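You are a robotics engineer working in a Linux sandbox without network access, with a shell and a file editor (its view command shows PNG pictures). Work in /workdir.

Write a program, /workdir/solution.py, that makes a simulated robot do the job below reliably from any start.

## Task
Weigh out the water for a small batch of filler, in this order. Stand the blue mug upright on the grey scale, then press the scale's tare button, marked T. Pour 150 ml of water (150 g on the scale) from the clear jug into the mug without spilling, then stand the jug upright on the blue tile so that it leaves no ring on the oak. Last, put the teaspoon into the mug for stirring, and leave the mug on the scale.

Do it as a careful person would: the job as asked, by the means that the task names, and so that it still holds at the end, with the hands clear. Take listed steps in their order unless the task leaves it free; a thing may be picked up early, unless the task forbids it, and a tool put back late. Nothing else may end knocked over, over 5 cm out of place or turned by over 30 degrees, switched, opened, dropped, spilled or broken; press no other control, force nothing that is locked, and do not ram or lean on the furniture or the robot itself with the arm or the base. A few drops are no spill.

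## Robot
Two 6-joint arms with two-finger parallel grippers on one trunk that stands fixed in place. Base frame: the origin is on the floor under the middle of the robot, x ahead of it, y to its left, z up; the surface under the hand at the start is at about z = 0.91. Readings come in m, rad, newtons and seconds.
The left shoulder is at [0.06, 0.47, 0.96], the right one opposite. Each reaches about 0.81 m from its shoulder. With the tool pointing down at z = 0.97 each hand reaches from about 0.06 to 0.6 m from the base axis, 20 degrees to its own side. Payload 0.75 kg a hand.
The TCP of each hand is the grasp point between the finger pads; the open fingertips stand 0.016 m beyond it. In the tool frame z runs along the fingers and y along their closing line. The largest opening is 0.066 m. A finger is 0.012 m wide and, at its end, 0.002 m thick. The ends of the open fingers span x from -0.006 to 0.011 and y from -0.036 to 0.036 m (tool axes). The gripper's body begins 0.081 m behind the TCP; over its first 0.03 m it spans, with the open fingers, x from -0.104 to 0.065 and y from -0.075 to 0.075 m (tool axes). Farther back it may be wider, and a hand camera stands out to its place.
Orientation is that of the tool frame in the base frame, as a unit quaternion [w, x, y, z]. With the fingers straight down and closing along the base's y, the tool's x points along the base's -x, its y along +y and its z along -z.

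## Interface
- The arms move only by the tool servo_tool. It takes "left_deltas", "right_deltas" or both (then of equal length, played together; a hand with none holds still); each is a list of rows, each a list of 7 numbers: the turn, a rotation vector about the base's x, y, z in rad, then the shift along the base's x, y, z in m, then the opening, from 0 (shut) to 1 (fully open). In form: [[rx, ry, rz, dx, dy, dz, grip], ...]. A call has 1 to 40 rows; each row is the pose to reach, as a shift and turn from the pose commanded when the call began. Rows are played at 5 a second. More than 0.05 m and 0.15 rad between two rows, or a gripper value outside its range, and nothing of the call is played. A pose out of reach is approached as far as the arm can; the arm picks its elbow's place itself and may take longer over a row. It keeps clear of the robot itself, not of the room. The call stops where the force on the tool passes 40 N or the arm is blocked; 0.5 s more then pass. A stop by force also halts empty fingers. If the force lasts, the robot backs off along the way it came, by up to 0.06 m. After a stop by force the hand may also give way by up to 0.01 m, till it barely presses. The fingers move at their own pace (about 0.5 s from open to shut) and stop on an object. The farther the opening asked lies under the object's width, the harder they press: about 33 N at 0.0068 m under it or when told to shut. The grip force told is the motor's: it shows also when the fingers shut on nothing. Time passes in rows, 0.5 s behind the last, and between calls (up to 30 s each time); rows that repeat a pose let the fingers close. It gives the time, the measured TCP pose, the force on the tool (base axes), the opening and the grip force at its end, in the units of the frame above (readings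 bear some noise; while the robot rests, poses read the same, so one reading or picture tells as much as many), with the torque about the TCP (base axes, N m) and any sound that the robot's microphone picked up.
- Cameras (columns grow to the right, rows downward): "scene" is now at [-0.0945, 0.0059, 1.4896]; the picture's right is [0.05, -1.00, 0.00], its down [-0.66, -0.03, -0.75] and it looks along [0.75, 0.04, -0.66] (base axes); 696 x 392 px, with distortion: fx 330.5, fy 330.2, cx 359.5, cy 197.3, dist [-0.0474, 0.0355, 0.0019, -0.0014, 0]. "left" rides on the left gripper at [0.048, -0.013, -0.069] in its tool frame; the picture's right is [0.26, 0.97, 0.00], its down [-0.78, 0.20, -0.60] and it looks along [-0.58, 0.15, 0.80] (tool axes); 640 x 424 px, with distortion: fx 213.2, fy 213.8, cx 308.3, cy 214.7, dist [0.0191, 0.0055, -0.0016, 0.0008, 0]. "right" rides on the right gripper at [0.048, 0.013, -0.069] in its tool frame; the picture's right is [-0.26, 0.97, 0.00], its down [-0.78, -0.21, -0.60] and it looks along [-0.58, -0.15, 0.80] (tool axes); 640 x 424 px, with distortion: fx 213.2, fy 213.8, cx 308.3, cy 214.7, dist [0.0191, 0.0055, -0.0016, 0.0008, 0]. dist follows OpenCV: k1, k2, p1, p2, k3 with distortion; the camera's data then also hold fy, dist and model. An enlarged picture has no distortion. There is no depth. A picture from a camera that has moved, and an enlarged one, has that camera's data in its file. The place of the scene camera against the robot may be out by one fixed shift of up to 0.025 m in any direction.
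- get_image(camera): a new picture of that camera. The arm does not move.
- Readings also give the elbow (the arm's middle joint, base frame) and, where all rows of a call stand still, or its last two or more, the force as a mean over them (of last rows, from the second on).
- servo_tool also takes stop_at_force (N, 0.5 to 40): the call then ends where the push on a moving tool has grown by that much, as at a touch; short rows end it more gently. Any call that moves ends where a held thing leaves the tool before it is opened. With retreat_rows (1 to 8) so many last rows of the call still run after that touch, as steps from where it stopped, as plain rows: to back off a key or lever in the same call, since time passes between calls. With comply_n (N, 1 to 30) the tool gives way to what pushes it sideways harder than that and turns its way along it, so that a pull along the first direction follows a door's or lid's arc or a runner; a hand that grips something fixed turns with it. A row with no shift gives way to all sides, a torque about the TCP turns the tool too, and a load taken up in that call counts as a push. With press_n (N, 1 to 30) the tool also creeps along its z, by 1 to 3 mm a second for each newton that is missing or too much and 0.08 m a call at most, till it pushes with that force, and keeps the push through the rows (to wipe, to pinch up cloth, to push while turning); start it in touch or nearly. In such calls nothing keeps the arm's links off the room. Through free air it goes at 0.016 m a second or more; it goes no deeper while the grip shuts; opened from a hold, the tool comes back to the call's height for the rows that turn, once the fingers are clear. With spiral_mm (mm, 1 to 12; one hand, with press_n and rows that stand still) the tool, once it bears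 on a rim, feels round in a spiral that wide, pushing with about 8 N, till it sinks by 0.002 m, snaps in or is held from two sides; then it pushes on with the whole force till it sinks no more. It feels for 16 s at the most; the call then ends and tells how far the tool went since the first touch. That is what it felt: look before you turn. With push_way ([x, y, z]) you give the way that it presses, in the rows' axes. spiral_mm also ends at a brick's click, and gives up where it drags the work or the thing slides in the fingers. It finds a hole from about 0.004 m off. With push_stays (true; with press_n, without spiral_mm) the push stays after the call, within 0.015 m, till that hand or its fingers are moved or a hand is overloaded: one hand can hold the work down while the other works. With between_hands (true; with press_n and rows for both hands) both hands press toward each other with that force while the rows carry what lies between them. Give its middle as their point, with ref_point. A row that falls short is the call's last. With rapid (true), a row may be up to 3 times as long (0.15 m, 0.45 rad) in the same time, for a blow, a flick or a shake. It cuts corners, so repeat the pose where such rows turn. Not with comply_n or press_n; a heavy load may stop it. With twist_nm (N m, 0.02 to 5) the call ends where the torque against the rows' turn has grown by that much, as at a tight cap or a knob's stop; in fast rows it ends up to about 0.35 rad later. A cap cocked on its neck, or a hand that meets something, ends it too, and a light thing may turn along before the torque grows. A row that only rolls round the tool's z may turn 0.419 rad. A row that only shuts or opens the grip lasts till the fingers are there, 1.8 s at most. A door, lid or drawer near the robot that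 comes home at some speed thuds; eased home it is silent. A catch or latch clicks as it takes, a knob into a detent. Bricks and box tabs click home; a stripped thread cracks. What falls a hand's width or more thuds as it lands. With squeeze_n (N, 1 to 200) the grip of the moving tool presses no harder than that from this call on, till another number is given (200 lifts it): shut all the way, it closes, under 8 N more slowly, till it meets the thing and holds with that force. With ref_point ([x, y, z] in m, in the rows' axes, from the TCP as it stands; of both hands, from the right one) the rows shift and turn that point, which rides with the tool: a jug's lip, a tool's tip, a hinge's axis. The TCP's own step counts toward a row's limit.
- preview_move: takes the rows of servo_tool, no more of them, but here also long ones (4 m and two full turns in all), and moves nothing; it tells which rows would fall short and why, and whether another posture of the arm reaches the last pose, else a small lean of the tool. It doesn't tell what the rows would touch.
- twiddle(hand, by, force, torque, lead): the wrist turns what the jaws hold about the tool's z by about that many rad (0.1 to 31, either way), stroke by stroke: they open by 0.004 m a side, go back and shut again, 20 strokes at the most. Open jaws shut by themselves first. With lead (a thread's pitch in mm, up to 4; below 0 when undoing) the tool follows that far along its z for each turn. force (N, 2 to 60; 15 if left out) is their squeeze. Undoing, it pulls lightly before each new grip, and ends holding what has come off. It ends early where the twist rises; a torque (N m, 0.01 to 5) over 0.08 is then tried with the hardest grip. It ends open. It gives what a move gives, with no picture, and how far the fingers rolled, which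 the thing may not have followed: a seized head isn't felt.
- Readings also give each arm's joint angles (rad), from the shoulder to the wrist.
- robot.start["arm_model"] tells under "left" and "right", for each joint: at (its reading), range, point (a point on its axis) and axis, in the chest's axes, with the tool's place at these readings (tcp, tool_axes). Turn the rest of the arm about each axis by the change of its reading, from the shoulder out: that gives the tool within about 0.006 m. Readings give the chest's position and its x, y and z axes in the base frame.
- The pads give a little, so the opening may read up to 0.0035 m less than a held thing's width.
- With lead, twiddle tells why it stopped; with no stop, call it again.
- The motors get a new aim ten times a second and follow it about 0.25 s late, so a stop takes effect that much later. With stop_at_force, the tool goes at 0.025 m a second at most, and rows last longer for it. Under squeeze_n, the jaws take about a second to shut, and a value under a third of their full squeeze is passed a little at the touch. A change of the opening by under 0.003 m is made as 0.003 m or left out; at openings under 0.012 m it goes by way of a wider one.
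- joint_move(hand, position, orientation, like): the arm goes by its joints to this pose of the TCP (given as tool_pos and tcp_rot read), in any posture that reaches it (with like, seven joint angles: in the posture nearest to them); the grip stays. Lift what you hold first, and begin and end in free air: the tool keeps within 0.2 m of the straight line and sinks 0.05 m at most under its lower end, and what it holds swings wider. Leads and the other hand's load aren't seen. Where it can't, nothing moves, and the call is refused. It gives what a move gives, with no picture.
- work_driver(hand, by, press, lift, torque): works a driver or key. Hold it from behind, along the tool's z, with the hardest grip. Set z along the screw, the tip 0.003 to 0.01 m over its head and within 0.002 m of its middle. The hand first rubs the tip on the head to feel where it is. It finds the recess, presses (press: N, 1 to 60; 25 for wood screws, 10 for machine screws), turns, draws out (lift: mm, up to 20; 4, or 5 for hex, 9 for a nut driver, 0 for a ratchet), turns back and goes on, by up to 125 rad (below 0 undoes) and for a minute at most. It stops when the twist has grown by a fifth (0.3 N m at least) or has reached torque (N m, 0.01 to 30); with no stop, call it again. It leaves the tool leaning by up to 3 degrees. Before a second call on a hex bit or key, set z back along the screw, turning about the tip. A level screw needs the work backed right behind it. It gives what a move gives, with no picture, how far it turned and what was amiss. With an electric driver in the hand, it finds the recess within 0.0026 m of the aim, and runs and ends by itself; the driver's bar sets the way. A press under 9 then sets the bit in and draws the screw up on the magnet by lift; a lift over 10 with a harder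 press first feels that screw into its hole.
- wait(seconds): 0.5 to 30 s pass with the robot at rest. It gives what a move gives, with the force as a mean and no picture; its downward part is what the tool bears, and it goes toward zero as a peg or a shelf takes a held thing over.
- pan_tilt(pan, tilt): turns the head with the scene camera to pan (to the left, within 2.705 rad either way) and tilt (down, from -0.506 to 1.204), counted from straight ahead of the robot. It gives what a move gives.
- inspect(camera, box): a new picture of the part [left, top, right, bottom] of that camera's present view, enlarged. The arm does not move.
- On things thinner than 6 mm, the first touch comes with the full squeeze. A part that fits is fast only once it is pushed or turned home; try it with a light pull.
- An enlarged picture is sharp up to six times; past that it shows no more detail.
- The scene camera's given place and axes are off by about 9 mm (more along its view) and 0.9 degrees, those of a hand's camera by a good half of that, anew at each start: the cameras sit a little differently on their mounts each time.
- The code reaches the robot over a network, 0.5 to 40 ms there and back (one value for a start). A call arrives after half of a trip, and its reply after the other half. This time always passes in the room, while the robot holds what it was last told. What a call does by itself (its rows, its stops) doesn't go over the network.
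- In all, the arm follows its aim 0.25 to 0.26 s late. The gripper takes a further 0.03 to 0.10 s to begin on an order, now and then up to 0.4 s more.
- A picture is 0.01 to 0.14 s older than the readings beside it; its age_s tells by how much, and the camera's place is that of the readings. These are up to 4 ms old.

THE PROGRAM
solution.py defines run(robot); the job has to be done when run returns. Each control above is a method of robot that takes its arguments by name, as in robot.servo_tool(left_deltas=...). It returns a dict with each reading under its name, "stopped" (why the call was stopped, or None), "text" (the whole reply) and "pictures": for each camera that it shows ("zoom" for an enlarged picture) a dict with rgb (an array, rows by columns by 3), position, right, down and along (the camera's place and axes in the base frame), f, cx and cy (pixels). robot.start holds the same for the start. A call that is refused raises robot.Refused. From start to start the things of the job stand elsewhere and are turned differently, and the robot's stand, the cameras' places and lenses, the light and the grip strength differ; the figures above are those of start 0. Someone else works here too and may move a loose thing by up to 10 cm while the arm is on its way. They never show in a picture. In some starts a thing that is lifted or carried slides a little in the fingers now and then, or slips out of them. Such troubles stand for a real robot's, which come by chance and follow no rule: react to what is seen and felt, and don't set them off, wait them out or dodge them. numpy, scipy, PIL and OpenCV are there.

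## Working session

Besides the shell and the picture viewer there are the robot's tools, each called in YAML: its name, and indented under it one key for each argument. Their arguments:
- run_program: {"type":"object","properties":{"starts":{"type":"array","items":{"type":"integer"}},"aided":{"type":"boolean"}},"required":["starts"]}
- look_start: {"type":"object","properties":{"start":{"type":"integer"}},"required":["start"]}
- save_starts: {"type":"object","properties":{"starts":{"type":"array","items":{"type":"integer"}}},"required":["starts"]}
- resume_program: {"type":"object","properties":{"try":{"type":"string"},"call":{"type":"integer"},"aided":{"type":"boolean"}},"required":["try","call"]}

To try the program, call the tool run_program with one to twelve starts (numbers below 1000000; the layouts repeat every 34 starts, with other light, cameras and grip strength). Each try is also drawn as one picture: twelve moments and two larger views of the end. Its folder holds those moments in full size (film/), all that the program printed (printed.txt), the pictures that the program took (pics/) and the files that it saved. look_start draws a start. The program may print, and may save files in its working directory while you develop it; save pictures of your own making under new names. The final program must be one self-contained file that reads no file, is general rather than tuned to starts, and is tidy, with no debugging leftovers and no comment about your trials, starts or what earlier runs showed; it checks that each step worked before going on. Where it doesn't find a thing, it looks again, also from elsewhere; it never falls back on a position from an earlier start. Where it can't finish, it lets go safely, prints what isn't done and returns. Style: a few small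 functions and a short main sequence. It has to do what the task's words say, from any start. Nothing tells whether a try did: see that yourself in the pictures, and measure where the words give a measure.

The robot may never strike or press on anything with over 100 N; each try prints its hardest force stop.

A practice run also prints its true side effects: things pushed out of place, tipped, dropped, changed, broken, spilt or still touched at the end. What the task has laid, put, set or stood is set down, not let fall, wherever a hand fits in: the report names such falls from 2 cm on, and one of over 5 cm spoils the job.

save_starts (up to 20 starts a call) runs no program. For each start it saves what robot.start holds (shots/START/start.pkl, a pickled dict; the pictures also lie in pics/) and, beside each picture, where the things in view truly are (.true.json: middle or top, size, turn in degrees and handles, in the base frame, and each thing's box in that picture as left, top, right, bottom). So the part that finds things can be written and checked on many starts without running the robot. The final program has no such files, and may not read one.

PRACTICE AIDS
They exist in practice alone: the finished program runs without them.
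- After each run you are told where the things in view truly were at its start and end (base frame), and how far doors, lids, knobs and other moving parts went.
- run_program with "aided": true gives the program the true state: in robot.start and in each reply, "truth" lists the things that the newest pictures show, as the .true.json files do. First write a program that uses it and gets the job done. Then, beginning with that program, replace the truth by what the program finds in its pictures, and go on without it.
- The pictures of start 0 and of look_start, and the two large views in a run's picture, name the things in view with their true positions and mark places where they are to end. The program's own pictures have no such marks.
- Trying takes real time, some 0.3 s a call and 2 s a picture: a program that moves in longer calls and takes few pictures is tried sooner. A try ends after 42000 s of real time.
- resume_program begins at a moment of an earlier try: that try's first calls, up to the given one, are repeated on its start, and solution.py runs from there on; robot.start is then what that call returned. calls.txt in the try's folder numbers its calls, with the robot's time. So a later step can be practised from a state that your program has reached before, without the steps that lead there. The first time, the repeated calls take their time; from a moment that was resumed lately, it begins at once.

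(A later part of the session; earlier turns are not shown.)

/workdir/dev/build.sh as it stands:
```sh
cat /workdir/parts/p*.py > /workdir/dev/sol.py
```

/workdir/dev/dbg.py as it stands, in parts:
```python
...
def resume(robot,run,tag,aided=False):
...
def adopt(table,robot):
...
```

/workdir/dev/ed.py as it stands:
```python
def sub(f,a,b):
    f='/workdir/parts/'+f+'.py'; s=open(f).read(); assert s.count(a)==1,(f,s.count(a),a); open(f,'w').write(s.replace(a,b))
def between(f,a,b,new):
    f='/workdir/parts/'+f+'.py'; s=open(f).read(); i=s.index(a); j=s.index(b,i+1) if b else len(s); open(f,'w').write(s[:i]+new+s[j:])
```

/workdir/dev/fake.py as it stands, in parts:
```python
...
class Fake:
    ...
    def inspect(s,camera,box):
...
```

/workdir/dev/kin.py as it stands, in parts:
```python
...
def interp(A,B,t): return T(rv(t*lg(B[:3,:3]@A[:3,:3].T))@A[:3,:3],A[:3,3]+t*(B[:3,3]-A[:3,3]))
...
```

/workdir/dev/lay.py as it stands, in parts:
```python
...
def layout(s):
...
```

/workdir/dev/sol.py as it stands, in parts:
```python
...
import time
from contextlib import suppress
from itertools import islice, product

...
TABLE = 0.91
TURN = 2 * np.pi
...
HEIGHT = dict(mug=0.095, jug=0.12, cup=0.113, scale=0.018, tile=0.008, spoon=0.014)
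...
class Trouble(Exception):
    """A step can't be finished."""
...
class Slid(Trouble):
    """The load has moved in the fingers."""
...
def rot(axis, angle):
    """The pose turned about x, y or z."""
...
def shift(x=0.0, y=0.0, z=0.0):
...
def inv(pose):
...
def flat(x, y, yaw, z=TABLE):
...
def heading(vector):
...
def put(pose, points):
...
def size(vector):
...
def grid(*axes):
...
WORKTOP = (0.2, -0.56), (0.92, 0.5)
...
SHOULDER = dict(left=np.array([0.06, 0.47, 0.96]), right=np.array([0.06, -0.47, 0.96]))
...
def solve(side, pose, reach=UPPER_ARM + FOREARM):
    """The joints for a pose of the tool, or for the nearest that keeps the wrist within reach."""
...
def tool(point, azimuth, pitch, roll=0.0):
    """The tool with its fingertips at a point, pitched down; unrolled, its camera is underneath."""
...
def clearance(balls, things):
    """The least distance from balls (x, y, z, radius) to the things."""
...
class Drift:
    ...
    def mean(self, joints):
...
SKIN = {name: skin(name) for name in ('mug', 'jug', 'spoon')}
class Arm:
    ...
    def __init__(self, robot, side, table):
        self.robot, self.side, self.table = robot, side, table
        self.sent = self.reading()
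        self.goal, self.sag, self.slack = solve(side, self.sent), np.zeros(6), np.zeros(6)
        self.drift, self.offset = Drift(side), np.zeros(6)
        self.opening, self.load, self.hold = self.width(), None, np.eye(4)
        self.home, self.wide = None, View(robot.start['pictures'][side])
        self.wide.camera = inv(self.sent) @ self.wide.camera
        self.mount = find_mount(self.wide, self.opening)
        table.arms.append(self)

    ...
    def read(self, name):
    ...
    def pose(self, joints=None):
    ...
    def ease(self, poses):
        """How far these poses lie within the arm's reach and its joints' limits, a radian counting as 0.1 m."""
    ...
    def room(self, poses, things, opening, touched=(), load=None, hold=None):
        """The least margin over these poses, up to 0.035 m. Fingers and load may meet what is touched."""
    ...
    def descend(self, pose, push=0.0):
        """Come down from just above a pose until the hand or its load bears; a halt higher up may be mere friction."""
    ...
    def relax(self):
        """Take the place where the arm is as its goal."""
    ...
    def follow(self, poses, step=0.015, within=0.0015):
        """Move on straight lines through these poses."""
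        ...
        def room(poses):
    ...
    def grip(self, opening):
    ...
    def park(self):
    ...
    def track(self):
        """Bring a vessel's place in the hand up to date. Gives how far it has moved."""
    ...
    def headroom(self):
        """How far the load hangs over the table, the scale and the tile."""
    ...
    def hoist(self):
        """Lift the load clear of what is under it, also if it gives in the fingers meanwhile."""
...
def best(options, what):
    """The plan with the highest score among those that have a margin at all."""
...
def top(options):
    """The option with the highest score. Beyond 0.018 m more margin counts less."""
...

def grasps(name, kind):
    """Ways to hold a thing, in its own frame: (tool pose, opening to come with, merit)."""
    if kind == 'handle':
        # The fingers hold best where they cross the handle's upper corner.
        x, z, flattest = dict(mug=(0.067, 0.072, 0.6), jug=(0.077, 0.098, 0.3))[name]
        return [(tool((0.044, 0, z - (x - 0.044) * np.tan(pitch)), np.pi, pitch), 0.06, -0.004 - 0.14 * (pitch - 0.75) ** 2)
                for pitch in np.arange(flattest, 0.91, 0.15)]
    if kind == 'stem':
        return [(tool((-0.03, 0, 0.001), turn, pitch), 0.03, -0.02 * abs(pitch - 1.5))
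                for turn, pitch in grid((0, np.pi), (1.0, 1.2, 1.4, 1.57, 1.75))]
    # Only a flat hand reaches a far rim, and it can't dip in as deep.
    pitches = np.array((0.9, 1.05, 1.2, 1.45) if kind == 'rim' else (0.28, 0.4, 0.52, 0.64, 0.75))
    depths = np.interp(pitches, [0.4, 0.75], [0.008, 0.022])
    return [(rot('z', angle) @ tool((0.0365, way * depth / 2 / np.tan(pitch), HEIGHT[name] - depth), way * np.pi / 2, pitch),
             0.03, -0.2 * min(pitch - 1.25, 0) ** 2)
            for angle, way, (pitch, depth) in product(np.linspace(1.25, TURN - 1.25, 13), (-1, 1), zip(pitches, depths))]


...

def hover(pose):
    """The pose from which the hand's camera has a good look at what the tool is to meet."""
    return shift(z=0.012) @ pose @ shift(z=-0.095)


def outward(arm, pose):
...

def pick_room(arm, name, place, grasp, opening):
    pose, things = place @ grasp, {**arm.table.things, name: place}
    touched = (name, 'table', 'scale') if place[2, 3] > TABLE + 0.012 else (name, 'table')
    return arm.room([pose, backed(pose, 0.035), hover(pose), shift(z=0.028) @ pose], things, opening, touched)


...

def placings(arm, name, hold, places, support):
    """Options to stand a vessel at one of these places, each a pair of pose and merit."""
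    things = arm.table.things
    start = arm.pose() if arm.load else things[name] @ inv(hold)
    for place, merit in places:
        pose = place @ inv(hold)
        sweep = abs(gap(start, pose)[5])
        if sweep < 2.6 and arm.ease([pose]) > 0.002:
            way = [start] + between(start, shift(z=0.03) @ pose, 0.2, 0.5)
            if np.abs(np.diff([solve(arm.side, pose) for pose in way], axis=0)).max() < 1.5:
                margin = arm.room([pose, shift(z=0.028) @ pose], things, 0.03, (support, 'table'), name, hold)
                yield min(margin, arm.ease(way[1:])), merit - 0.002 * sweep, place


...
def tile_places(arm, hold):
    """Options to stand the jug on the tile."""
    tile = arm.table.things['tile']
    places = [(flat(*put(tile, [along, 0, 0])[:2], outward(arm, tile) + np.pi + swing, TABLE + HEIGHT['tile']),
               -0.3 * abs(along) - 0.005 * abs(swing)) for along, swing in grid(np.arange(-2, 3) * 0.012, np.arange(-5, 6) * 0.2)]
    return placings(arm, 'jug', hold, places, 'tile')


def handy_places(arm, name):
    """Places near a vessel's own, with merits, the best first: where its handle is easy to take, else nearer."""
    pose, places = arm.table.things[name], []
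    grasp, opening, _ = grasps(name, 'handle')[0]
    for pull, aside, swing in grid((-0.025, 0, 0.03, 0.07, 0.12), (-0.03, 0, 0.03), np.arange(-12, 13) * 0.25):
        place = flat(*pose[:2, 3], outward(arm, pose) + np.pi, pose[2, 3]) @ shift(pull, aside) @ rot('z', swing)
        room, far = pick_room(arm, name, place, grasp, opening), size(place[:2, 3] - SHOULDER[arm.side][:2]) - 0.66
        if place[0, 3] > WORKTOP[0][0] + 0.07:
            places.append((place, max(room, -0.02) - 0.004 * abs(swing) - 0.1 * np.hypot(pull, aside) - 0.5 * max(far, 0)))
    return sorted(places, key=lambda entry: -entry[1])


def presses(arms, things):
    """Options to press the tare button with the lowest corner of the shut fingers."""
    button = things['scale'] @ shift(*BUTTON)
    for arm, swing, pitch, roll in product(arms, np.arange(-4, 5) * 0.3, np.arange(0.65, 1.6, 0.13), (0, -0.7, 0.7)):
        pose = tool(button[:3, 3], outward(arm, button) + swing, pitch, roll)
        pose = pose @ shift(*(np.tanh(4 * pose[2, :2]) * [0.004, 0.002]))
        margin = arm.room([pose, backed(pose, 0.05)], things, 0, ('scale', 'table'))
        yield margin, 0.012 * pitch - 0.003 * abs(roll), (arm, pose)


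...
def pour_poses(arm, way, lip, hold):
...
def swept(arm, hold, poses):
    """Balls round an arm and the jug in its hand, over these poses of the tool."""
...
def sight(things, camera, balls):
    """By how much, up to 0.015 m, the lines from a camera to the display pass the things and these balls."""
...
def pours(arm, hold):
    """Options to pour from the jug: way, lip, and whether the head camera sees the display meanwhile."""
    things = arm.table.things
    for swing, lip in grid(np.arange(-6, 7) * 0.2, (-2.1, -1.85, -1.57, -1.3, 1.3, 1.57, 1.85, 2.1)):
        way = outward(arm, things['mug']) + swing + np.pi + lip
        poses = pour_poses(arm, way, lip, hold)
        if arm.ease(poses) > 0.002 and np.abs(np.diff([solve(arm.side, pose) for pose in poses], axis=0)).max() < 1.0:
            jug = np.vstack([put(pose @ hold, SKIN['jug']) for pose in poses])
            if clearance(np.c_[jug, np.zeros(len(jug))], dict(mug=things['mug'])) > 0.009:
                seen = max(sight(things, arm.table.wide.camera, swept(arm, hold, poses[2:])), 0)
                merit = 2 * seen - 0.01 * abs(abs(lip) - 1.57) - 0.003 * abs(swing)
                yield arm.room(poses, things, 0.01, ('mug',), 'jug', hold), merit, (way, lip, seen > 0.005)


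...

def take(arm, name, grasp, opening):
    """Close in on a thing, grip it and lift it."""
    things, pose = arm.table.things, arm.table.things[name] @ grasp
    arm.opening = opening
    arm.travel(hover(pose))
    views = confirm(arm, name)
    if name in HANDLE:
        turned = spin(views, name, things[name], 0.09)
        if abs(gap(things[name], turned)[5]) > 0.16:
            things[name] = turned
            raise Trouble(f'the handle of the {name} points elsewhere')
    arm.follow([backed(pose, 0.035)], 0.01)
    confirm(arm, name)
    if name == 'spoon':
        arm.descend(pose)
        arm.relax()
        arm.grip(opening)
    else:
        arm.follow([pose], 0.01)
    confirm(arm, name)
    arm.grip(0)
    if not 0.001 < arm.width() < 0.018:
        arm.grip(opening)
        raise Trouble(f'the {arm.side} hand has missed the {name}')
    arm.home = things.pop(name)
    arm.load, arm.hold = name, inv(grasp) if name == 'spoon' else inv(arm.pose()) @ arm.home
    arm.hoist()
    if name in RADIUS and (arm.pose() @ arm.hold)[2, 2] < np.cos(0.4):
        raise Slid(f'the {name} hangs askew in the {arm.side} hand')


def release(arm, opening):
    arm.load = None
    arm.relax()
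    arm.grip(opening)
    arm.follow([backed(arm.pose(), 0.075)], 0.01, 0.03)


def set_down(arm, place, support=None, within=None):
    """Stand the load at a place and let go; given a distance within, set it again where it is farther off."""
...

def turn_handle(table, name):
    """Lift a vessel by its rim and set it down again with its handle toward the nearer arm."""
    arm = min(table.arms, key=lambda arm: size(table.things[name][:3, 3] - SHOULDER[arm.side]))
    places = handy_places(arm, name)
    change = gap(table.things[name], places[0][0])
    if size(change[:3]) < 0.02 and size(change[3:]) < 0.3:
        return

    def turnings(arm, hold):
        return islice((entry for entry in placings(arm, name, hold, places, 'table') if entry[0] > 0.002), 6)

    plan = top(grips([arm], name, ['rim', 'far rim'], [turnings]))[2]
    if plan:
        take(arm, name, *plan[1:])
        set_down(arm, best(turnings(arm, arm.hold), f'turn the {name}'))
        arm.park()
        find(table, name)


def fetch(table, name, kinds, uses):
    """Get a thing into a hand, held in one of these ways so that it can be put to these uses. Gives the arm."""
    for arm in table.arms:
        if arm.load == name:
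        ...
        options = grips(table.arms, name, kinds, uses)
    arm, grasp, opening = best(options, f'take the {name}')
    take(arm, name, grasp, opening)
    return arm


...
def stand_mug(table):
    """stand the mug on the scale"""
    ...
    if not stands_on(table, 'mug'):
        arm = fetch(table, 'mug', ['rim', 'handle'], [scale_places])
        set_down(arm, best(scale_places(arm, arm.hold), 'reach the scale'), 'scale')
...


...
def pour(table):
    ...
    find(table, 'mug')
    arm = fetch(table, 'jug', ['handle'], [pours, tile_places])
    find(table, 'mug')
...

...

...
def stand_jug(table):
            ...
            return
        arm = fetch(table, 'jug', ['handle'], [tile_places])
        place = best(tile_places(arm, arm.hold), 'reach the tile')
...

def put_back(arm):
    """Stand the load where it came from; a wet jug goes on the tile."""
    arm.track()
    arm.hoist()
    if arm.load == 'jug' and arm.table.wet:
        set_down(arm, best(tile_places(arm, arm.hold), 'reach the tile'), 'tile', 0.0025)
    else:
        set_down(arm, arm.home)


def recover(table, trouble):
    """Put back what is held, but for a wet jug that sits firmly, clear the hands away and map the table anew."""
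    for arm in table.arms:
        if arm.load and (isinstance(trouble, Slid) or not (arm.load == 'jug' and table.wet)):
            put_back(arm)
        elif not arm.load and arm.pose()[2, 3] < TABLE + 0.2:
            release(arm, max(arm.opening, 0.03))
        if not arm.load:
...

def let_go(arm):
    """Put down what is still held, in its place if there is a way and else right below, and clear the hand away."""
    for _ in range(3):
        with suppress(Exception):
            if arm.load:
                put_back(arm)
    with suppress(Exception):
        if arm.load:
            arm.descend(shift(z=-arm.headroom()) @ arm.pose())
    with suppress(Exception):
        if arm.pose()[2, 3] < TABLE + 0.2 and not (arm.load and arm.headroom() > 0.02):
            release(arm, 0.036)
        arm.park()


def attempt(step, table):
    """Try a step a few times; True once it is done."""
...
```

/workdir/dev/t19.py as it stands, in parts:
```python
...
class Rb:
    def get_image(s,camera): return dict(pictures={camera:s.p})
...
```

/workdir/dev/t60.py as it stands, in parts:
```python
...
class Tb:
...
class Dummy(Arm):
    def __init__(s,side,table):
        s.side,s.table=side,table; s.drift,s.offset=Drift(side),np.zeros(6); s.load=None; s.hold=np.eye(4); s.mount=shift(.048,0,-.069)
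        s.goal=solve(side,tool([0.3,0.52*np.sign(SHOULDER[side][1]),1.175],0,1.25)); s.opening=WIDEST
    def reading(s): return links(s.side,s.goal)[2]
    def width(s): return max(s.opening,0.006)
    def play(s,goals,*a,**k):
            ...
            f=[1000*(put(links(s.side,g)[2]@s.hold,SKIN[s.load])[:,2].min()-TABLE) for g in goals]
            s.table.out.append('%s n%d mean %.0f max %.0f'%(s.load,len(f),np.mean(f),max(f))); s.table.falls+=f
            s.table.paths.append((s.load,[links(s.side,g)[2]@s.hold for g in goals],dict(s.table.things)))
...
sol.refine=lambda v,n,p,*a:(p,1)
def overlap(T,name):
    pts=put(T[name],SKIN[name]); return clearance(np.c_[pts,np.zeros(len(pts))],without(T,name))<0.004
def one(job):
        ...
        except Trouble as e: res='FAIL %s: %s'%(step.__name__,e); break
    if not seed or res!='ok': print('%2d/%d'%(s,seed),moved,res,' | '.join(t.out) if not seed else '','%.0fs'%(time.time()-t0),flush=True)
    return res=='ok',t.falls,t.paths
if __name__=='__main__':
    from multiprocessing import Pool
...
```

```bash
cd /workdir && awk '/>> take/{f=1} f' runs/043_start103/log.txt | grep -v "inspect\|get_image\|locate" | cut -c1-150 | head -40; ls runs/043_start103/pics/*right.png | head -8
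```

```text
   >> take mug
37 servo_tool t77.8 r n25 p[ 703.8 -287.3 1029.2] F[-12.2  -5.6   4.1] w30.0
38 servo_tool t78.5 r n1 p[ 708.8 -290.2 1036.9] F[-13.3  -3.5   4.8] w30.0
   -- register  n69 [ -3.5   5.2   3.8 -13.1  -3.7 -35.4]
   -- match mug 0.55
   -- match mug 0.62
   -- spin mug (792 -294 910 y-66 t0) (792 -294 910 y-66 t0)
41 servo_tool t81.3 r n7 p[ 772.4 -262.4 1033.5] F[-16.5  -0.5   5.6] w30.0
42 servo_tool t82.0 r n1 p[ 771.6 -258.6 1033.7] F[-12.5   0.    2.6] w30.0
43 servo_tool t82.7 r n1 p[ 770.8 -255.7 1035.9] F[-5.4  0.1 -1.9] w30.0
44 servo_tool t83.4 r n1 p[ 770.8 -258.  1032. ] F[14.6  0.8 -2.9] w30.0
45 servo_tool t84.1 r n1 p[ 772.1 -260.8 1034.6] F[-3.3 -0.1 -4. ] w30.0
46 servo_tool t84.9 r n1 p[ 770.7 -255.3 1035.7] F[ 5.5  1.4 -3.6] w30.0
   -- register  n71 [  3.7   5.5   1.2   2.5 -36.4  14.2]
   -- match mug 0.8
   -- match mug 0.82
49 servo_tool t86.8 r n4 p[ 792.3 -244.3 1020.7] F[-16.9   0.3   7.8] w30.0
50 servo_tool t87.5 r n1 p[ 794.  -243.5 1020.4] F[-16.6  -2.6  11.3] w30.0
51 servo_tool t88.2 r n1 p[ 794.8 -242.7 1019.9] F[-16.2  -1.1  13.4] w30.0
52 servo_tool t89.1 r n1 p[ 794.7 -242.6 1018.8] F[ 1.2 -2.6 12.3] w30.0
53 servo_tool t89.8 r n1 p[ 794.6 -242.3 1018.8] F[ 6.7 -3.4 12. ] w30.2
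54 servo_tool t90.5 r n1 p[ 794.2 -242.6 1018.3] F[-3.  -2.2 15.8] w30.2
   -- register  n41 [  1.9   1.2   0.2 -15.9 -14.6  18.1]
   -- match mug 0.42
   -- match mug 0.62
57 servo_tool t92.0 r n1 p[ 793.7 -242.4 1018.7] F[-15.1  -1.8  16.3] w3.4
58 servo_tool t93.1 r n3 p[ 794.4 -244.1 1026.4] F[-4.2  1.1 -1.4] w3.4 H[ 66 -50  28] t5 f905
59 servo_tool t93.8 r n1 p[ 794.7 -245.9 1032.4] F[-19.5   0.4  -2.2] w3.4 H[ 70 -45  29] t11 f901
   -- register  n20 [-1.1  0.5 -3.1 -5.3 -8.1  0.1]
   -- register ['mug'] n47 [  3.    5.7   0.6 103.1 -69.   41.2]
   -- register ['mug'] n44 [ -3.8   9.8  -1.  -41.6  95.6  32.1]
   -- register ['mug'] n46 [  1.6   0.7   2.1 -59.5 376.8 101.2]
   -- register ['mug'] n48 [  0.4   3.3 -12.   72.3 -45.7 -75.1]
   -- track 22 (803 -281 921 y-63 t7) ERR [46.2 28.8  6.9] yaw -53 tilt 11
63 servo_tool t96.0 r n2 p[ 794.7 -247.4 1044.2] F[-20.3  -1.2  -5.4] w3.2 H[ 72 -43  28] t13 f910
64 servo_tool t96.8 r n1 p[ 794.  -244.8 1048. ] F[-16.9  -1.2  -5.9] w3.2 H[ 73 -43  28] t13 f914
   -- register  n19 [ -2.3   1.8  -4.3   2.9 -27.8   0.3]
   -- register ['mug'] n45 [ 1.3 -0.6  0.6 41.2 21.5 -3.6]
   -- register ['mug'] n41 [   0.3   -1.3    0.6  147.7 -210.4    7.1]
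   -- register ['mug'] n52 [   3.4    4.1   -0.3  220.2 -361.1  -39.1]
runs/043_start103/pics/075_right.png
runs/043_start103/pics/084_right.png
runs/043_start103/pics/093_right.png
runs/043_start103/pics/097_right.png
runs/043_start103/pics/103_right.png
runs/043_start103/pics/138_right.png
runs/043_start103/pics/145_right.png
runs/043_start103/pics/176_right.png
```

```bash
cd /workdir && python - <<'E'
import sys; sys.path.insert(0,'dev')
from ed import *
sub('p6','(0.28, 0.4, 0.52, 0.64, 0.75)','(0.4, 0.52, 0.64, 0.75)')
between('p7','def let_go(arm):','def attempt(','''def let_go(arm):
    """Put down what is still held, in its place if there is a way and else right below, and clear the hand away."""
    for _ in range(2):
        with suppress(Exception):
            if arm.load:
                put_back(arm)
    with suppress(Exception):
        if arm.load:
            arm.descend(shift(z=-arm.headroom()) @ arm.pose())
    with suppress(Exception):
        if arm.load or arm.pose()[2, 3] < TABLE + 0.2:
            release(arm, 0.036)
        arm.park()


''')
E
sh dev/build.sh; awk '/has slid/{f=1} f' runs/039_start87/printed.txt | cut -c1-200; awk '/STEP pour/{f=1} f' runs/039_start87/log.txt | grep -v "inspect\|get_image\|locate\|match\|register" | cut -c1-150 | awk '/H\[/{f=1} f' | sed -n 14,60p
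```

```text
Trying to pour the water: the jug has slid in the left hand.
Trying to pour the water: the left arm was stopped in row 3 (left hand): the arm was blocked (forearm on something outside); the commanded pose is now the measured one.
Trying to pour the water: the left arm was stopped in row 3 (left hand): the arm was blocked (forearm on something outside); the commanded pose is now the measured one.
Trying to pour the water: the left arm was stopped in row 1 (left hand): the arm was blocked (forearm on something outside); the commanded pose is now the measured one.
Trying to pour the water: the left arm was stopped in row 3 (left hand): the arm was blocked (forearm on something outside); the commanded pose is now the measured one.
Trying to pour the water: the left arm was stopped in row 3 (left hand): the arm was blocked (forearm on something outside); the commanded pose is now the measured one.
Trying to pour the water: the left arm was stopped in row 3 (left hand): the arm was blocked (forearm on something outside); the commanded pose is now the measured one.
Not done: pour the water; stand the jug on the tile; put the teaspoon into the mug
149 servo_tool t187.7 l n2 p[ 341.    37.6 1048.7] F[ -9.8  19.  -11.6] w2.9 H[19 53 50] t6 f929
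150 servo_tool t188.5 l n1 p[ 343.5   38.2 1043.1] F[-11.6  20.7 -11.6] w2.9 H[20 53 50] t5 f925
   -- track 7 (361 60 932 y81 t4) ERR [-4.9 -0.4  2.8] yaw 82 tilt 5
154 servo_tool t191.7 l n3 p[ 348.6   38.7 1037.7] F[-12.4  20.3 -12.6] w2.9 H[20 53 50] t2 f922
155 servo_tool t192.4 l n1 p[ 350.4   39.4 1035. ] F[-12.7  20.3 -12.1] w2.9 H[20 53 51] t1 f920
156 servo_tool t193.2 l n1 p[ 351.7   39.2 1026.9] F[ 2.4 -7.   2.8] w2.9 H[20 53 50] t1 f912
157 servo_tool t193.9 l n1 p[ 351.7   39.5 1024.4] F[ 3.  -8.9  8. ] w2.9 H[19 53 50] t1 f909
158 servo_tool t194.7 l n1 p[ 352.3   37.8 1023.8] F[  7.4 -15.2  15.2] w2.9 H[20 54 49] t1 f910
   -- descend [ 2.7 -0.7  2.6 -8.4 -6.5  6.3]
   >> release
159 servo_tool t195.4 l n1 p[ 352.    40.1 1016.9] F[-7.2 14.5 -5.1] w35.8
160 servo_tool t197.3 l n7 p[ 342.8   43.6 1079.1] F[-11.3  21.4 -12. ] w35.8
161 servo_tool t205.9 l n40 p[ 330.2  497.4 1190. ] F[10.6  1.5  8.6] w35.8
162 servo_tool t207.5 l n5 p[ 299.9  520.8 1191.1] F[5.8 0.8 4.4] w35.8
   -- update jug True (362 65 910 y82 t0)
   >> take jug
164 servo_tool t213.5 l n22 p[ 386.1  210.3 1059. ] F[ 2.  -0.6  6. ] w59.8
165 servo_tool t214.2 l n1 p[ 385.9  211.5 1061. ] F[12.7 -1.9 -0.8] w59.8
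166 servo_tool t214.9 l n1 p[ 384.9  211.3 1064.8] F[ 0.7  1.2 -8.1] w59.8
   -- spin jug (362 65 910 y82 t0) (362 65 910 y82 t0)
169 servo_tool t218.3 l n8 p[ 373.3  142.9 1041.7] F[-11.7   7.3  -1.6] w59.8
170 servo_tool t219.0 l n1 p[ 374.6  141.8 1039.5] F[-12.7   6.7  -1.1] w59.8
173 servo_tool t221.4 l n4 p[ 372.2  124.5 1010.1] F[2.5 0.  6. ] w59.8
176 servo_tool t223.4 l n1 p[ 371.6  124.3 1007.8] F[-1.4  1.2  4.3] w6.1
177 servo_tool t224.6 l n3 p[ 374.2  122.4 1036.3] F[  0.4  -1.4 -13. ] w5.9 H[21 -2 48] t1 f938
178 servo_tool t225.3 l n1 p[ 371.7  123.6 1031.9] F[15.5 -6.1 -5.8] w5.9 H[21 -2 47] t1 f933
   -- track 11 (367 67 928 y83 t3) ERR [ 2.4  0.7 -4.8] yaw 85 tilt 1
   -- update mug True (528 -123 928 y108 t0)
183 servo_tool t230.9 l n3 p[ 357.6  138.6 1089. ] F[  0.2  -1.6 -12. ] w11.3 H[63 -5 11] t68 f946
   >> recover
   >> put_back
   -- track 141 (360 196 984 y79 t67) ERR [-0.7 -1.6 -0.8] yaw 81 tilt 68
   >> set_down
187 servo_tool t234.5 l n3 p[ 358.1  136.9 1088. ] F[ 1.  -2.7  3.7] w11.2 H[64 -7 10] t58 f938
188 servo_tool t235.7 l n3 p[ 361.9  136.5 1080.5] F[ 2.9 -2.3  3.8] w11.2 H[66 -8 10] t48 f928
189 servo_tool t236.8 l n3 p[ 364.4  136.4 1072.5] F[ 2.8 -1.6  4.4] w11.2 H[ 67 -10   9] t38 f921
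190 servo_tool t238.0 l n3 p[ 369.3  135.7 1064.2] F[ 2.6 -0.3  4.1] w11.2 H[ 67 -12   9] t28 f919
191 servo_tool t239.2 l n3 p[ 371.4  135.6 1056.5] F[-11.3   5.2   3.4] w11.2 H[ 68 -13   8] t18 f921
192 servo_tool t240.6 l n3 p[ 374.8  138.3 1053.8] F[-1.8  1.2 -1.1] w11.2 H[ 68 -14   8] t9 f932 STOP stopped in row 3 (left hand): the arm was block
   >> recover
   >> put_back
   -- track 7 (357 75 942 y78 t8) ERR [-4.   0.2  2.8] yaw 82 tilt 9
   >> set_down
196 servo_tool t244.1 l n3 p[ 377.7  151.6 1071.2] F[-1.8  0.6 -0.7] w11.2 H[ 68 -15   7] t7 f959 STOP stopped in row 3 (left hand): the arm was block
   >> recover
   >> put_back
   -- track 3 (371 73 967 y82 t5) ERR [-3.1 -0.7  2.2] yaw 86 tilt 7
```

```bash
cd /workdir && python - <<'E'
import sys; sys.path.insert(0,'dev')
from ed import *
between('p7','def put_back(arm):','def recover(','''def put_back(arm):
    """Stand the load where it came from; a wet jug goes on the tile.

    A vessel that has swung so far that the hand would have to point upward is left to rock onto its foot.
    """
    table, name = arm.table, arm.load
    arm.track()
    arm.hoist()
    if name == 'jug' and table.wet:
        set_down(arm, best(tile_places(arm, arm.hold), 'reach the tile'), 'tile', 0.0025)
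    else:
        lean = max(np.arcsin((arm.home @ inv(arm.hold))[2, 2]) - 0.05, 0)
        set_down(arm, arm.home @ shift(-0.036) @ rot('y', -lean) @ shift(0.036))
        table.things[name] = arm.home


''')
E
sh dev/build.sh; sed -n 180,186p runs/039_start87/calls.txt; cat > solution.py <<'E'
import sys; sys.path.insert(0,'/workdir/dev')
import dbg, sol, numpy as np
from sol import *
def run(robot):
    table,steps=dbg.resume(robot,'039_start87','pour',True)
    dbg.adopt(table,robot); a=table.arms[0]
    a.home=flat(.362,.065,np.radians(82)); del table.things['jug']; a.load='jug'; a.opening=0
    g=[g for g,_,_ in grasps('jug','handle')]; p=np.arcsin(-a.pose()[2,2]); print('pitch',p)
    a.hold=inv(min(g,key=lambda g:abs(np.arcsin(-g[2,2])-p)))
    sol.recover(table,sol.Slid())
E
```

```text
180 226.0 s inspect
181 227.6 s get_image
182 227.6 s inspect
183 230.9 s servo_tool
184 230.9 s get_image
185 231.7 s inspect
186 233.3 s get_image
```

resume_program:
  try: "039_start87"
  call: 183
  aided: true

```text
start 87: the program ran to its end; ended at 257 s after 26 calls; force stops 0; side effects: spilled 107 ml or g; something was spilt; picture: runs/044_start87/film.png
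truly, at the start (base frame, m): mug middle [0.448, -0.417, 0.957], turned 116.0 degrees; batch scale middle [0.537, -0.168, 0.919], turned -104.0 degrees; batch scale tare button middle [0.44, -0.201, 0.929], slid to -0.0 (shut 0.0, open 0.002); gauging jug middle [0.377, 0.064, 0.97], turned -9.0 degrees; navy wall tile middle [0.644, 0.009, 0.914], turned -8.0 degrees; teaspoon middle [0.332, -0.351, 0.917], turned 100.0 degrees
truly, at the end (base frame, m): mug middle [0.516, -0.102, 0.975], turned 107.0 degrees; batch scale middle [0.537, -0.168, 0.919], turned -104.0 degrees; batch scale tare button middle [0.44, -0.201, 0.929], slid to -0.0 (shut 0.0, open 0.002); gauging jug middle [0.359, 0.073, 0.97], turned 69.0 degrees; navy wall tile middle [0.644, 0.009, 0.914], turned -8.0 degrees; teaspoon middle [0.332, -0.351, 0.917], turned 100.0 degrees
truly, parts that move: batch scale tare button slides from 0 (shut) to 2 (open) mm: -0 at the start, -0 to 2 on the way, -0 at the end
pitch 0.442281926176937
```

```bash
cd /workdir && ls runs/035_start46/*.pkl | tr '\n' ' '; grep -n "STEP\|take jug" runs/035_start46/log.txt; awk '$1>=118 && $1<=128' runs/035_start46/log.txt | grep servo | cut -c1-130; grep "update jug" runs/035_start46/log.txt | tail -1
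```

```text
runs/035_start46/ck_stand_mug.pkl runs/035_start46/ck_survey.pkl runs/035_start46/ck_tare.pkl runs/035_start46/spin_108.pkl runs/035_start46/spin_37.pkl 1:   == STEP find the things wall 0 cpu 1
51:   == STEP stand the mug on the scale wall 53 cpu 5
142:   == STEP tare the scale wall 122 cpu 13
195:   >> take jug
118 servo_tool t134.8 l n3 p[ 381.7  366.5 1031.2] F[  3.2  -2.4 -13.5] w7.0 H[12  6 40] t1 f942
119 servo_tool t135.7 l n1 p[ 378.   367.6 1022.5] F[-1.9  1.2  1. ] w7.0 H[13  5 40] t1 f932
124 servo_tool t147.2 r n40 p[ 590.7 -148.1 1052. ] F[-29.6  -7.4  -3.3] w65.9
125 servo_tool t148.2 r n2 p[ 594.4 -140.8 1045.8] F[-31.3  -8.1  -2.1] w65.9
127 servo_tool t149.8 l n3 p[ 408.6  334.3 1030.5] F[-10.8   1.5  -0.7] w10.1 H[32  4 31] t23 f908
   -- update jug True (423 319 910 y135 t0)
```

```bash
cd /workdir && cat > solution.py <<'E'
import sys; sys.path.insert(0,'/workdir/dev')
import dbg, sol, numpy as np
from sol import *
def run(robot):
    table,steps=dbg.resume(robot,'035_start46','tare',True)
    dbg.adopt(table,robot); a=table.arms[0]
    a.home=flat(.423,.319,np.radians(135)); del table.things['jug']; a.load='jug'; a.opening=0
    g=[g for g,_,_ in grasps('jug','handle')]; p=np.arcsin(-a.pose()[2,2]); print('pitch',p)
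    a.hold=inv(min(g,key=lambda g:abs(np.arcsin(-g[2,2])-p)))
    sol.recover(table,sol.Slid())
E
```

```text
(no output)
```

resume_program:
  try: "035_start46"
  call: 127
  aided: true

```text
start 46: the program ran to its end; ended at 188 s after 31 calls; force stops 0; side effects: something was spilt; picture: runs/045_start46/film.png
truly, at the start (base frame, m): mug middle [0.544, -0.248, 0.957], turned -139.0 degrees; batch scale middle [0.584, -0.027, 0.919], turned 163.0 degrees; gauging jug middle [0.403, 0.348, 0.97], turned 134.0 degrees; navy wall tile middle [0.756, 0.264, 0.914], turned 1.0 degrees; teaspoon middle [0.411, -0.065, 0.917], turned 118.0 degrees
truly, at the end (base frame, m): mug middle [0.56, -0.042, 0.975], turned -138.0 degrees; batch scale middle [0.584, -0.027, 0.919], turned 163.0 degrees; gauging jug middle [0.401, 0.346, 0.97], turned 136.0 degrees; navy wall tile middle [0.756, 0.264, 0.914], turned 1.0 degrees; teaspoon middle [0.411, -0.065, 0.917], turned 118.0 degrees
truly, parts that move: batch scale tare button slides from 0 (shut) to 2 (open) mm: -0 at the start, -0 to -0 on the way, -0 at the end
pitch 0.44208729971479027
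```

```bash
cd /workdir && cat > solution.py <<'E'
import cv2
def run(robot):
    r=robot.wait(seconds=2); print(r['text'][:200])
    r=robot.inspect(camera='scene',box=[100,170,290,277])
    print([t for t in r['truth'] if 'jug' in t['name']])
    robot.get_image(camera='left')
E
```

```text
(no output)
```

resume_program:
  try: "035_start46"
  call: 127
  aided: true

```text
start 46: the program ran to its end; ended at 152 s after 3 calls; force stops 0; side effects: gauging jug is still touched; something was spilt; picture: runs/046_start46/film.png
truly, at the start (base frame, m): mug middle [0.544, -0.248, 0.957], turned -139.0 degrees; batch scale middle [0.584, -0.027, 0.919], turned 163.0 degrees; gauging jug middle [0.403, 0.348, 0.97], turned 134.0 degrees; navy wall tile middle [0.756, 0.264, 0.914], turned 1.0 degrees; teaspoon middle [0.411, -0.065, 0.917], turned 118.0 degrees
truly, at the end (base frame, m): mug middle [0.56, -0.042, 0.975], turned -138.0 degrees; batch scale middle [0.584, -0.027, 0.919], turned 163.0 degrees; gauging jug middle [0.422, 0.327, 0.988], turned 133.0 degrees; navy wall tile middle [0.756, 0.264, 0.914], turned 1.0 degrees; teaspoon middle [0.411, -0.065, 0.917], turned 118.0 degrees; filler powder pot middle [0.78, 0.01, 0.965], turned 90.0 degrees
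truly, parts that move: batch scale tare button slides from 0 (shut) to 2 (open) mm: -0 at the start, -0 to -0 on the way, -0 at the end
time: 152.4
left_tool_pos: [0.4089, 0.3334, 1.0305]
left_tcp_rot: [0.485, 0.361, 0.77, -0.203]
left_force: [-8.7, 1.5, -2.0]
left_mean force: [-10.24, 1.91, -1.82]
left_moment: [-0.02, 0.14, -0.14]
le
[{'name': 'gauging jug', 'centre': [0.422, 0.327, 0.988], 'size': [0.124, 0.078, 0.12], 'yaw': 133.0, 'tilt': 23, 'foot_top_z': [0.908, 1.067], 'handles': [[0.39, 0.361, 1.016]]}]
```

```bash
cd /workdir && cp -r parts dev/parts_low && cat > dev/t62.py <<'E'
import sys; sys.path.insert(0,'/workdir/dev')
import t60
from t60 import *
def hooks():
    for side,off,pitch in grid((-1,1),(0.1,0.35),(0.15,0.3,0.5,0.7,0.9)):
        az=side*(np.pi/2+off)
        yield (side,off,pitch),tool((0.0785,0,0.076),az,pitch)@shift(z=0.016)
def pours2(arm,hold,lips):
    things=arm.table.things; al=heading(inv(hold)[:,2])
    for swing,lip in grid(np.arange(-6,7)*0.2,lips):
        way=outward(arm,things['mug'])+swing-al+lip
        poses=pour_poses(arm,way,lip,hold)
        if arm.ease(poses)>0.002 and np.abs(np.diff([solve(arm.side,p) for p in poses],axis=0)).max()<1.0:
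            jug=np.vstack([put(p@hold,SKIN['jug']) for p in poses])
            if clearance(np.c_[jug,np.zeros(len(jug))],dict(mug=things['mug']))>0.009:
                seen=max(sight(things,arm.table.wide.camera,swept(arm,hold,poses[2:])),0)
                yield arm.room(poses,things,0.01,('mug',),'jug',hold),2*seen-0.01*abs(lip-np.pi)-0.003*abs(swing),(swing,lip,seen>0.005)
def tile2(arm,hold):
    tile=arm.table.things['tile']; al=heading(inv(hold)[:,2])
    return max(arm.room([p,shift(z=.028)@p],arm.table.things,.03,('tile','table'),'jug',hold) for sw in np.arange(-5,6)*.2 for p in [flat(*tile[:2,3],outward(arm,tile)+sw-al,TABLE+.008)@inv(hold)])
def one(s):
    t=Tb(); t.things=T=layout(s); T['cup']=flat(T['scale'][0,3]+0.19,T['scale'][1,3]-0.09,0)
    t.arms=[Dummy('left',t),Dummy('right',t)]; t.out=[]; t.falls=[]; t.paths=[]; t.note=False
    t.wide=Tb(); t.wide.camera=shift(-.09,0,1.49)
    stand_mug(t); a=t.arms[0]; out='%2d r%.0f'%(s,1000*size((T['mug'][:3,3]-SHOULDER['left'])[:2]))
    for side in (-1,1):
        rows=[]
        for key,g in hooks():
            if key[0]!=side: continue
            m,me,p=top(pours2(a,inv(g),np.pi+np.array([-.6,-.3,0,.3,.6])))
            if p: rows.append((min(m,tile2(a,inv(g))),me,key,p,pick_room(a,'jug',T['jug'],g,.034)))
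        if rows:
            m,me,key,p,_=top([(r[0],r[1],r) for r in rows])[2] or rows[0]
            out+=' | %+d: %2.0f off%.1f p%.2f sw%+.1f lip%+.1f %s pick%3.0f'%(side,1000*m,key[1],key[2],p[0],p[1]-np.pi,'see ' if p[2] else 'LOOK',1000*max(min(r[0],r[4]) for r in rows))
        else: out+=' | %+d: none'%side+' '*39
    print(out,flush=True)
if __name__=='__main__':
    from multiprocessing import Pool
    Pool(2).map(one,range(20),1)
E
OMP_NUM_THREADS=1 python dev/t62.py | sort -n
```

```text
 0 r697 | -1: 30 off0.1 p0.30 sw+0.0 lip+0.0 LOOK pick-26 | +1: 30 off0.1 p0.30 sw+0.0 lip+0.0 LOOK pick 30
 1 r776 | -1: 23 off0.3 p0.15 sw+0.4 lip-0.6 see  pick 19 | +1: 23 off0.3 p0.15 sw-0.4 lip+0.6 LOOK pick 23
 2 r619 | -1: 34 off0.1 p0.50 sw+0.0 lip+0.0 see  pick 33 | +1: 34 off0.3 p0.30 sw-0.8 lip+0.3 see  pick  5
 3 r707 | -1: 26 off0.1 p0.30 sw+0.0 lip+0.0 see  pick-124 | +1: 30 off0.3 p0.15 sw-0.6 lip+0.3 see  pick 23
 4 r732 | -1: 31 off0.1 p0.15 sw+0.6 lip-0.3 see  pick 34 | +1: none                                       
 5 r704 | -1: 29 off0.1 p0.30 sw+0.0 lip+0.0 see  pick-196 | +1: 31 off0.3 p0.15 sw-0.6 lip+0.3 see  pick 20
 6 r552 | -1: 34 off0.1 p0.50 sw+0.0 lip+0.0 see  pick 19 | +1: 34 off0.1 p0.50 sw+0.0 lip+0.0 see  pick 30
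 7 r701 | -1: 31 off0.1 p0.30 sw+0.0 lip+0.0 see  pick 15 | +1: 31 off0.1 p0.30 sw+0.0 lip+0.0 see  pick 34
 8 r731 | -1: 31 off0.1 p0.15 sw+0.6 lip-0.3 see  pick 33 | +1: 13 off0.3 p0.15 sw-1.0 lip+0.6 see  pick-189
 9 r636 | -1: 34 off0.1 p0.50 sw+0.0 lip+0.0 see  pick 28 | +1: 34 off0.1 p0.50 sw-0.8 lip+0.3 see  pick-36
10 r700 | -1: 31 off0.1 p0.30 sw+0.0 lip+0.0 see  pick 27 | +1: 31 off0.1 p0.30 sw+0.0 lip+0.0 see  pick-17
11 r659 | -1: 34 off0.1 p0.50 sw+0.0 lip+0.0 LOOK pick 34 | +1: 31 off0.3 p0.15 sw-0.8 lip+0.3 LOOK pick-52
12 r729 | -1: 27 off0.3 p0.30 sw+0.0 lip-0.3 see  pick 28 | +1: 15 off0.3 p0.15 sw-1.0 lip+0.6 see  pick -2
13 r729 | -1: 31 off0.1 p0.15 sw+0.6 lip-0.3 see  pick-87 | +1: 14 off0.3 p0.15 sw-1.0 lip+0.6 see  pick-109
14 r679 | -1: 31 off0.3 p0.15 sw-0.2 lip+0.0 see  pick  7 | +1: 21 off0.3 p0.15 sw-1.2 lip+0.6 see  pick 21
15 r663 | -1: 34 off0.1 p0.50 sw+0.0 lip+0.0 see  pick-19 | +1: 31 off0.3 p0.15 sw-0.8 lip+0.3 see  pick -5
16 r710 | -1: 34 off0.1 p0.30 sw+0.6 lip-0.3 see  pick-31 | +1: 34 off0.1 p0.30 sw-0.6 lip+0.3 see  pick 33
17 r746 | -1: 29 off0.1 p0.15 sw+0.4 lip-0.3 see  pick-145 | +1: 13 off0.3 p0.30 sw+0.0 lip+0.3 see  pick 17
18 r683 | -1: 34 off0.3 p0.50 sw+0.0 lip-0.3 see  pick 34 | +1:  3 off0.1 p0.15 sw-1.2 lip+0.3 see  pick-65
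19 r749 | -1: 29 off0.1 p0.15 sw+0.4 lip-0.3 see  pick 29 | +1: 13 off0.1 p0.30 sw-0.2 lip+0.3 see  pick-182
```

```bash
cd /workdir && python - <<'E'
import sys; sys.path.insert(0,'dev')
from ed import *
sub('p1','from contextlib import suppress\n','from collections import namedtuple\nfrom contextlib import suppress\n')
between('p6','def grasps(name, kind):','def hover(','''# The tool's pose in the thing's frame, the opening to come with, and 1 to come in from above or 0 to come straight.
Grasp = namedtuple('Grasp', 'pose opening climb')


def grasps(name, kind):
    """Ways to hold a thing, with their merits."""
    if kind == 'loop':
        # With one finger through its handle, the full jug can't swing down.
        return [(Grasp(tool((0.0785, 0, 0.076), side * (np.pi / 2 + skew), pitch) @ shift(z=0.016), 0.034, 0),
                 -0.03 * (pitch - 0.5) ** 2 - 0.01 * abs(skew - 0.15))
                for side, skew, pitch in grid((-1, 1), (0.15, 0.35), (0.35, 0.2, 0.5, 0.7))]
    if kind == 'handle':
        # The fingers hold best where they cross the handle's upper corner.
        return [(Grasp(tool((0.044, 0, 0.072 - 0.023 * np.tan(pitch)), np.pi, pitch), 0.06, 1), -0.004 - 0.14 * (pitch - 0.75) ** 2)
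                for pitch in (0.6, 0.75, 0.9)]
    if kind == 'stem':
        return [(Grasp(tool((-0.03, 0, 0.001), turn, pitch), 0.03, 1), -0.02 * abs(pitch - 1.5))
                for turn, pitch in grid((0, np.pi), (1.0, 1.2, 1.4, 1.57, 1.75))]
    # Only a flat hand reaches a far rim, and it can't dip in as deep.
    pitches = (0.9, 1.05, 1.2, 1.45) if kind == 'rim' else (0.4, 0.52, 0.64, 0.75)
    depths = np.interp(pitches, [0.4, 0.75], [0.008, 0.022])
    return [(Grasp(rot('z', angle) @ tool((0.0365, way * depth / 2 / np.tan(pitch), HEIGHT[name] - depth), way * np.pi / 2, pitch),
                   0.03, 1), -0.2 * min(pitch - 1.25, 0) ** 2)
            for angle, way, (pitch, depth) in product(np.linspace(1.25, TURN - 1.25, 13), (-1, 1), zip(pitches, depths))]


def backed(pose, distance, climb=1):
    """The pose from which the tool comes in: back along its fingers and, with climb, as far up."""
    way = np.array([0, 0, climb]) - pose[:3, 2]
    return shift(*(distance * way / size(way))) @ pose


''')
between('p6','def pick_room(','def placings(','''def facing(arm, pose, hold):
    """The yaw of a thing at this pose with which the hand that holds it points straight out from its shoulder."""
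    return outward(arm, pose) - heading(hold[2])


def pick_room(arm, name, place, grasp):
    pose, things = place @ grasp.pose, {**arm.table.things, name: place}
    touched = (name, 'table', 'scale') if place[2, 3] > TABLE + 0.012 else (name, 'table')
    poses = [pose, backed(pose, 0.035, grasp.climb), hover(pose), shift(z=0.028) @ pose]
    return arm.room(poses, things, grasp.opening, touched)


def grips(arms, name, kinds, uses):
    """Options to take a thing so that each use, which gives options for an arm and a hold, has room too."""
    for arm, kind in product(arms, kinds):
        for grasp, merit in grasps(name, kind):
            margin = pick_room(arm, name, arm.table.things[name], grasp)
            for use in uses if margin > 0.002 else ():
                later, worth, _ = top(use(arm, inv(grasp.pose)))
                margin, merit = min(margin, later), merit + worth
            yield margin, merit, (arm, grasp)


''')
sub('p6',"outward(arm, tile) + np.pi + swing, TABLE","facing(arm, tile, hold) + swing, TABLE")
between('p6','def handy_places(','def presses(','''def handy_places(arm, name, grasp):
    """Places near a vessel's own, with merits, the best first: where this grasp is easy, else nearer."""
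    pose, places = arm.table.things[name], []
    for pull, aside, swing in grid((-0.025, 0, 0.03, 0.07, 0.12), (-0.03, 0, 0.03), np.arange(-12, 13) * 0.25):
        spot = put(flat(*pose[:2, 3], outward(arm, pose)), [-pull, aside, 0])[:2]
        place = flat(*spot, facing(arm, pose, inv(grasp.pose)) + swing, pose[2, 3])
        room, far = pick_room(arm, name, place, grasp), max(size(spot - SHOULDER[arm.side][:2]) - 0.66, 0)
        if spot[0] > WORKTOP[0][0] + 0.07:
            places.append((place, max(room, -0.02) - 0.004 * abs(swing) - 0.1 * np.hypot(pull, aside) - 0.5 * far))
    return sorted(places, key=lambda entry: -entry[1])


''')
sub('p6',"""    for swing, lip in grid(np.arange(-6, 7) * 0.2, (-2.1, -1.85, -1.57, -1.3, 1.3, 1.57, 1.85, 2.1)):
        way = outward(arm, things['mug']) + swing + np.pi + lip""","""    for swing, lip in grid(np.arange(-6, 7) * 0.2, np.pi + np.arange(-2, 3) * 0.25):
        way = facing(arm, things['mug'], hold) + swing + lip""")
sub('p6',"0.01 * abs(abs(lip) - 1.57)","0.02 * abs(lip - np.pi)")
sub('p7','''def take(arm, name, grasp, opening):
    """Close in on a thing, grip it and lift it."""
    things, pose = arm.table.things, arm.table.things[name] @ grasp
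    arm.opening = opening
''','''def take(arm, name, grasp):
    """Close in on a thing, grip it and lift it."""
    things, pose = arm.table.things, arm.table.things[name] @ grasp.pose
    arm.opening, arm.climb = grasp.opening, grasp.climb
''')
sub('p7',"arm.follow([backed(pose, 0.035)], 0.01)","arm.follow([backed(pose, 0.035, arm.climb)], 0.01)")
sub('p7',"        arm.relax()\n        arm.grip(opening)\n    else:","        arm.relax()\n        arm.grip(grasp.opening)\n    else:")
sub('p7',"        arm.grip(opening)\n        raise Trouble(f'the {arm.side} hand has missed","        arm.grip(grasp.opening)\n        raise Trouble(f'the {arm.side} hand has missed")
sub('p7',"inv(grasp) if name == 'spoon'","inv(grasp.pose) if name == 'spoon'")
sub('p7',"""    arm.follow([backed(arm.pose(), 0.075)], 0.01, 0.03)""","""    arm.follow([backed(arm.pose(), 0.075, arm.climb)], 0.01, 0.03)
    arm.climb = 1""")
sub('p7',"    release(arm, 0.036)\n\n\ndef turn_handle","    release(arm, 0.034)\n\n\ndef turn_handle")
sub('p7',"            release(arm, 0.036)","            release(arm, 0.034)")
sub('p7','''def turn_handle(table, name):
    """Lift a vessel by its rim and set it down again with its handle toward the nearer arm."""''','''def turn_handle(table, name, grasp):
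    """Lift a vessel by its rim and set it down again so that the nearer arm can take its handle with this grasp."""''')
sub('p7',"places = handy_places(arm, name)","places = handy_places(arm, name, grasp)")
sub('p7',"take(arm, name, *plan[1:])","take(arm, name, plan[1])")
sub('p7',"        turn_handle(table, name)\n","        turn_handle(table, name, grasps(name, kinds[0])[0][0])\n")
sub('p7',"""    arm, grasp, opening = best(options, f'take the {name}')
    take(arm, name, grasp, opening)""","""    arm, grasp = best(options, f'take the {name}')
    take(arm, name, grasp)""")
sub('p7',"['rim', 'handle'], [scale_places]","['handle', 'rim'], [scale_places]")
sub('p7',"fetch(table, 'jug', ['handle'], [pours, tile_places])","fetch(table, 'jug', ['loop'], [pours, tile_places])")
sub('p7',"fetch(table, 'jug', ['handle'], [tile_places])","fetch(table, 'jug', ['loop'], [tile_places])")
sub('p5',"self.opening, self.load, self.hold = self.width(), None, np.eye(4)","self.opening, self.climb, self.load, self.hold = self.width(), 1, None, np.eye(4)")
E
sh dev/build.sh; python dev/lint.py; sed -i "s/s.opening=WIDEST$/s.opening=WIDEST; s.climb=1/" dev/t60.py
python - <<'E'
s=open('/workdir/dev/t60.py').read()
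s=s.replace("def overlap(","""_take=sol.take
def take(a,n,g):
    a.table.out.append('%s %s p%.2f%s'%(a.side[0],n,np.arcsin(-g.pose[2,2]),' loop%+.2f'%heading(g.pose[:,2]) if not g.climb else '')); _take(a,n,g)
sol.take=take
def overlap(""").replace("'%s n%d mean %.0f max %.0f'%(s.load,len(f),np.mean(f),max(f))","'n%d %.0f/%.0f'%(len(f),np.mean(f),max(f))").replace("' | '.join","', '.join")
open('/workdir/dev/t60.py','w').write(s)
E
time OMP_NUM_THREADS=1 python dev/t60.py "[0]" | sort -n | cut -c1-220
```

```text
unused ['_', '__init__']
undefined []
zoom unused locals {'name'}
1686 lines; longest 133 over 120: 16
 0/0  ok r mug p0.75, n18 32/41, l jug p0.35 loop+1.72, n27 93/135, n28 90/135, r spoon p1.40 5s
 1/0  ok r mug p0.75, n16 22/22, r mug p0.60, n19 36/41, l jug p0.20 loop-1.92, n20 24/53, n10 31/38, r spoon p1.57 4s
 2/0  ok r mug p1.20, n36 22/22, r mug p0.60, n20 32/41, l jug p0.70 loop-1.72, n22 33/53, n12 36/41, l spoon p1.40 7s
 3/0  FAIL pour: the left arm has no clear way r mug p0.75, n18 34/41, l jug p0.20 loop+1.92 3s
 4/0  ok r mug p1.05, n16 22/22, r mug p0.75, n22 31/41, l jug p0.35 loop-1.72, n22 29/53, n20 31/41, l spoon p1.40 4s
 5/0  ok r mug p0.75, n22 32/41, l jug p0.20 loop+1.92, n22 164/235, n25 34/41, r spoon p1.40 3s
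 6/0  ok r mug p1.45, n25 22/22, r mug p0.75, n22 32/41, l jug p0.70 loop+1.72, n29 34/53, n28 40/41, l spoon p1.40 7s
 7/0  ok r mug p0.90, n16 32/41, l jug p0.50 loop+1.72, n26 38/53, n30 37/41, r spoon p1.20 4s
 8/0  ok r mug p1.20, n26 22/22, r mug p0.60, n18 34/41, l jug p0.35 loop-1.72, n20 114/141, n12 32/41, r spoon p1.20 6s
 9/0  ok r mug p1.05, n22 22/22, r mug p0.60, n21 33/41, l jug p0.70 loop-1.72, n24 31/53, n14 33/41, l spoon p1.40 5s
10/0  ok r mug p0.75, n20 32/41, l jug p0.50 loop-1.72, n26 30/53, n20 31/41, l spoon p1.40 3s
11/0  ok r mug p0.75, n13 38/41, l jug p0.50 loop-1.72, n22 28/53, n14 35/41, r spoon p1.20 3s
12/0  ok r mug p0.75, n14 38/41, l jug p0.35 loop-1.92, n31 54/135, n18 32/41, r spoon p1.40 3s
13/0  ok r mug p1.05, n19 36/41, l jug p1.20, n20 22/22, l jug p0.35 loop-1.72, n28 51/61, n12 34/41, r spoon p1.40 4s
14/0  ok r mug p0.75, n18 38/41, l jug p0.20 loop+1.72, n14 32/53, n26 30/41, l spoon p1.00 3s
15/0  ok r mug p1.20, n19 35/41, l jug p1.45, n26 22/22, l jug p0.50 loop-1.72, n16 31/53, n16 32/41, r spoon p1.40 6s
16/0  ok r mug p0.90, n16 33/41, l jug p0.50 loop+1.72, n24 39/53, n28 38/41, r spoon p1.40 4s
17/0  ok r mug p1.05, n19 22/22, r mug p0.75, n20 33/41, l jug p0.35 loop+1.72, n25 28/53, n29 95/135, r spoon p1.40 5s
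18/0  ok r mug p0.60, n22 30/41, l jug p0.50 loop-1.92, n19 33/53, n16 35/41, l spoon p1.40 2s
19 of 20 falls mean 42 >50: 0.12 >70: 0.10 n 70
19/0  ok r mug p1.20, n22 34/41, l jug p0.20 loop-1.92, n34 157/225, n6 31/38, r spoon p1.40 5s
real	0m44.997s
user	1m24.845s
sys	0m0.652s
```

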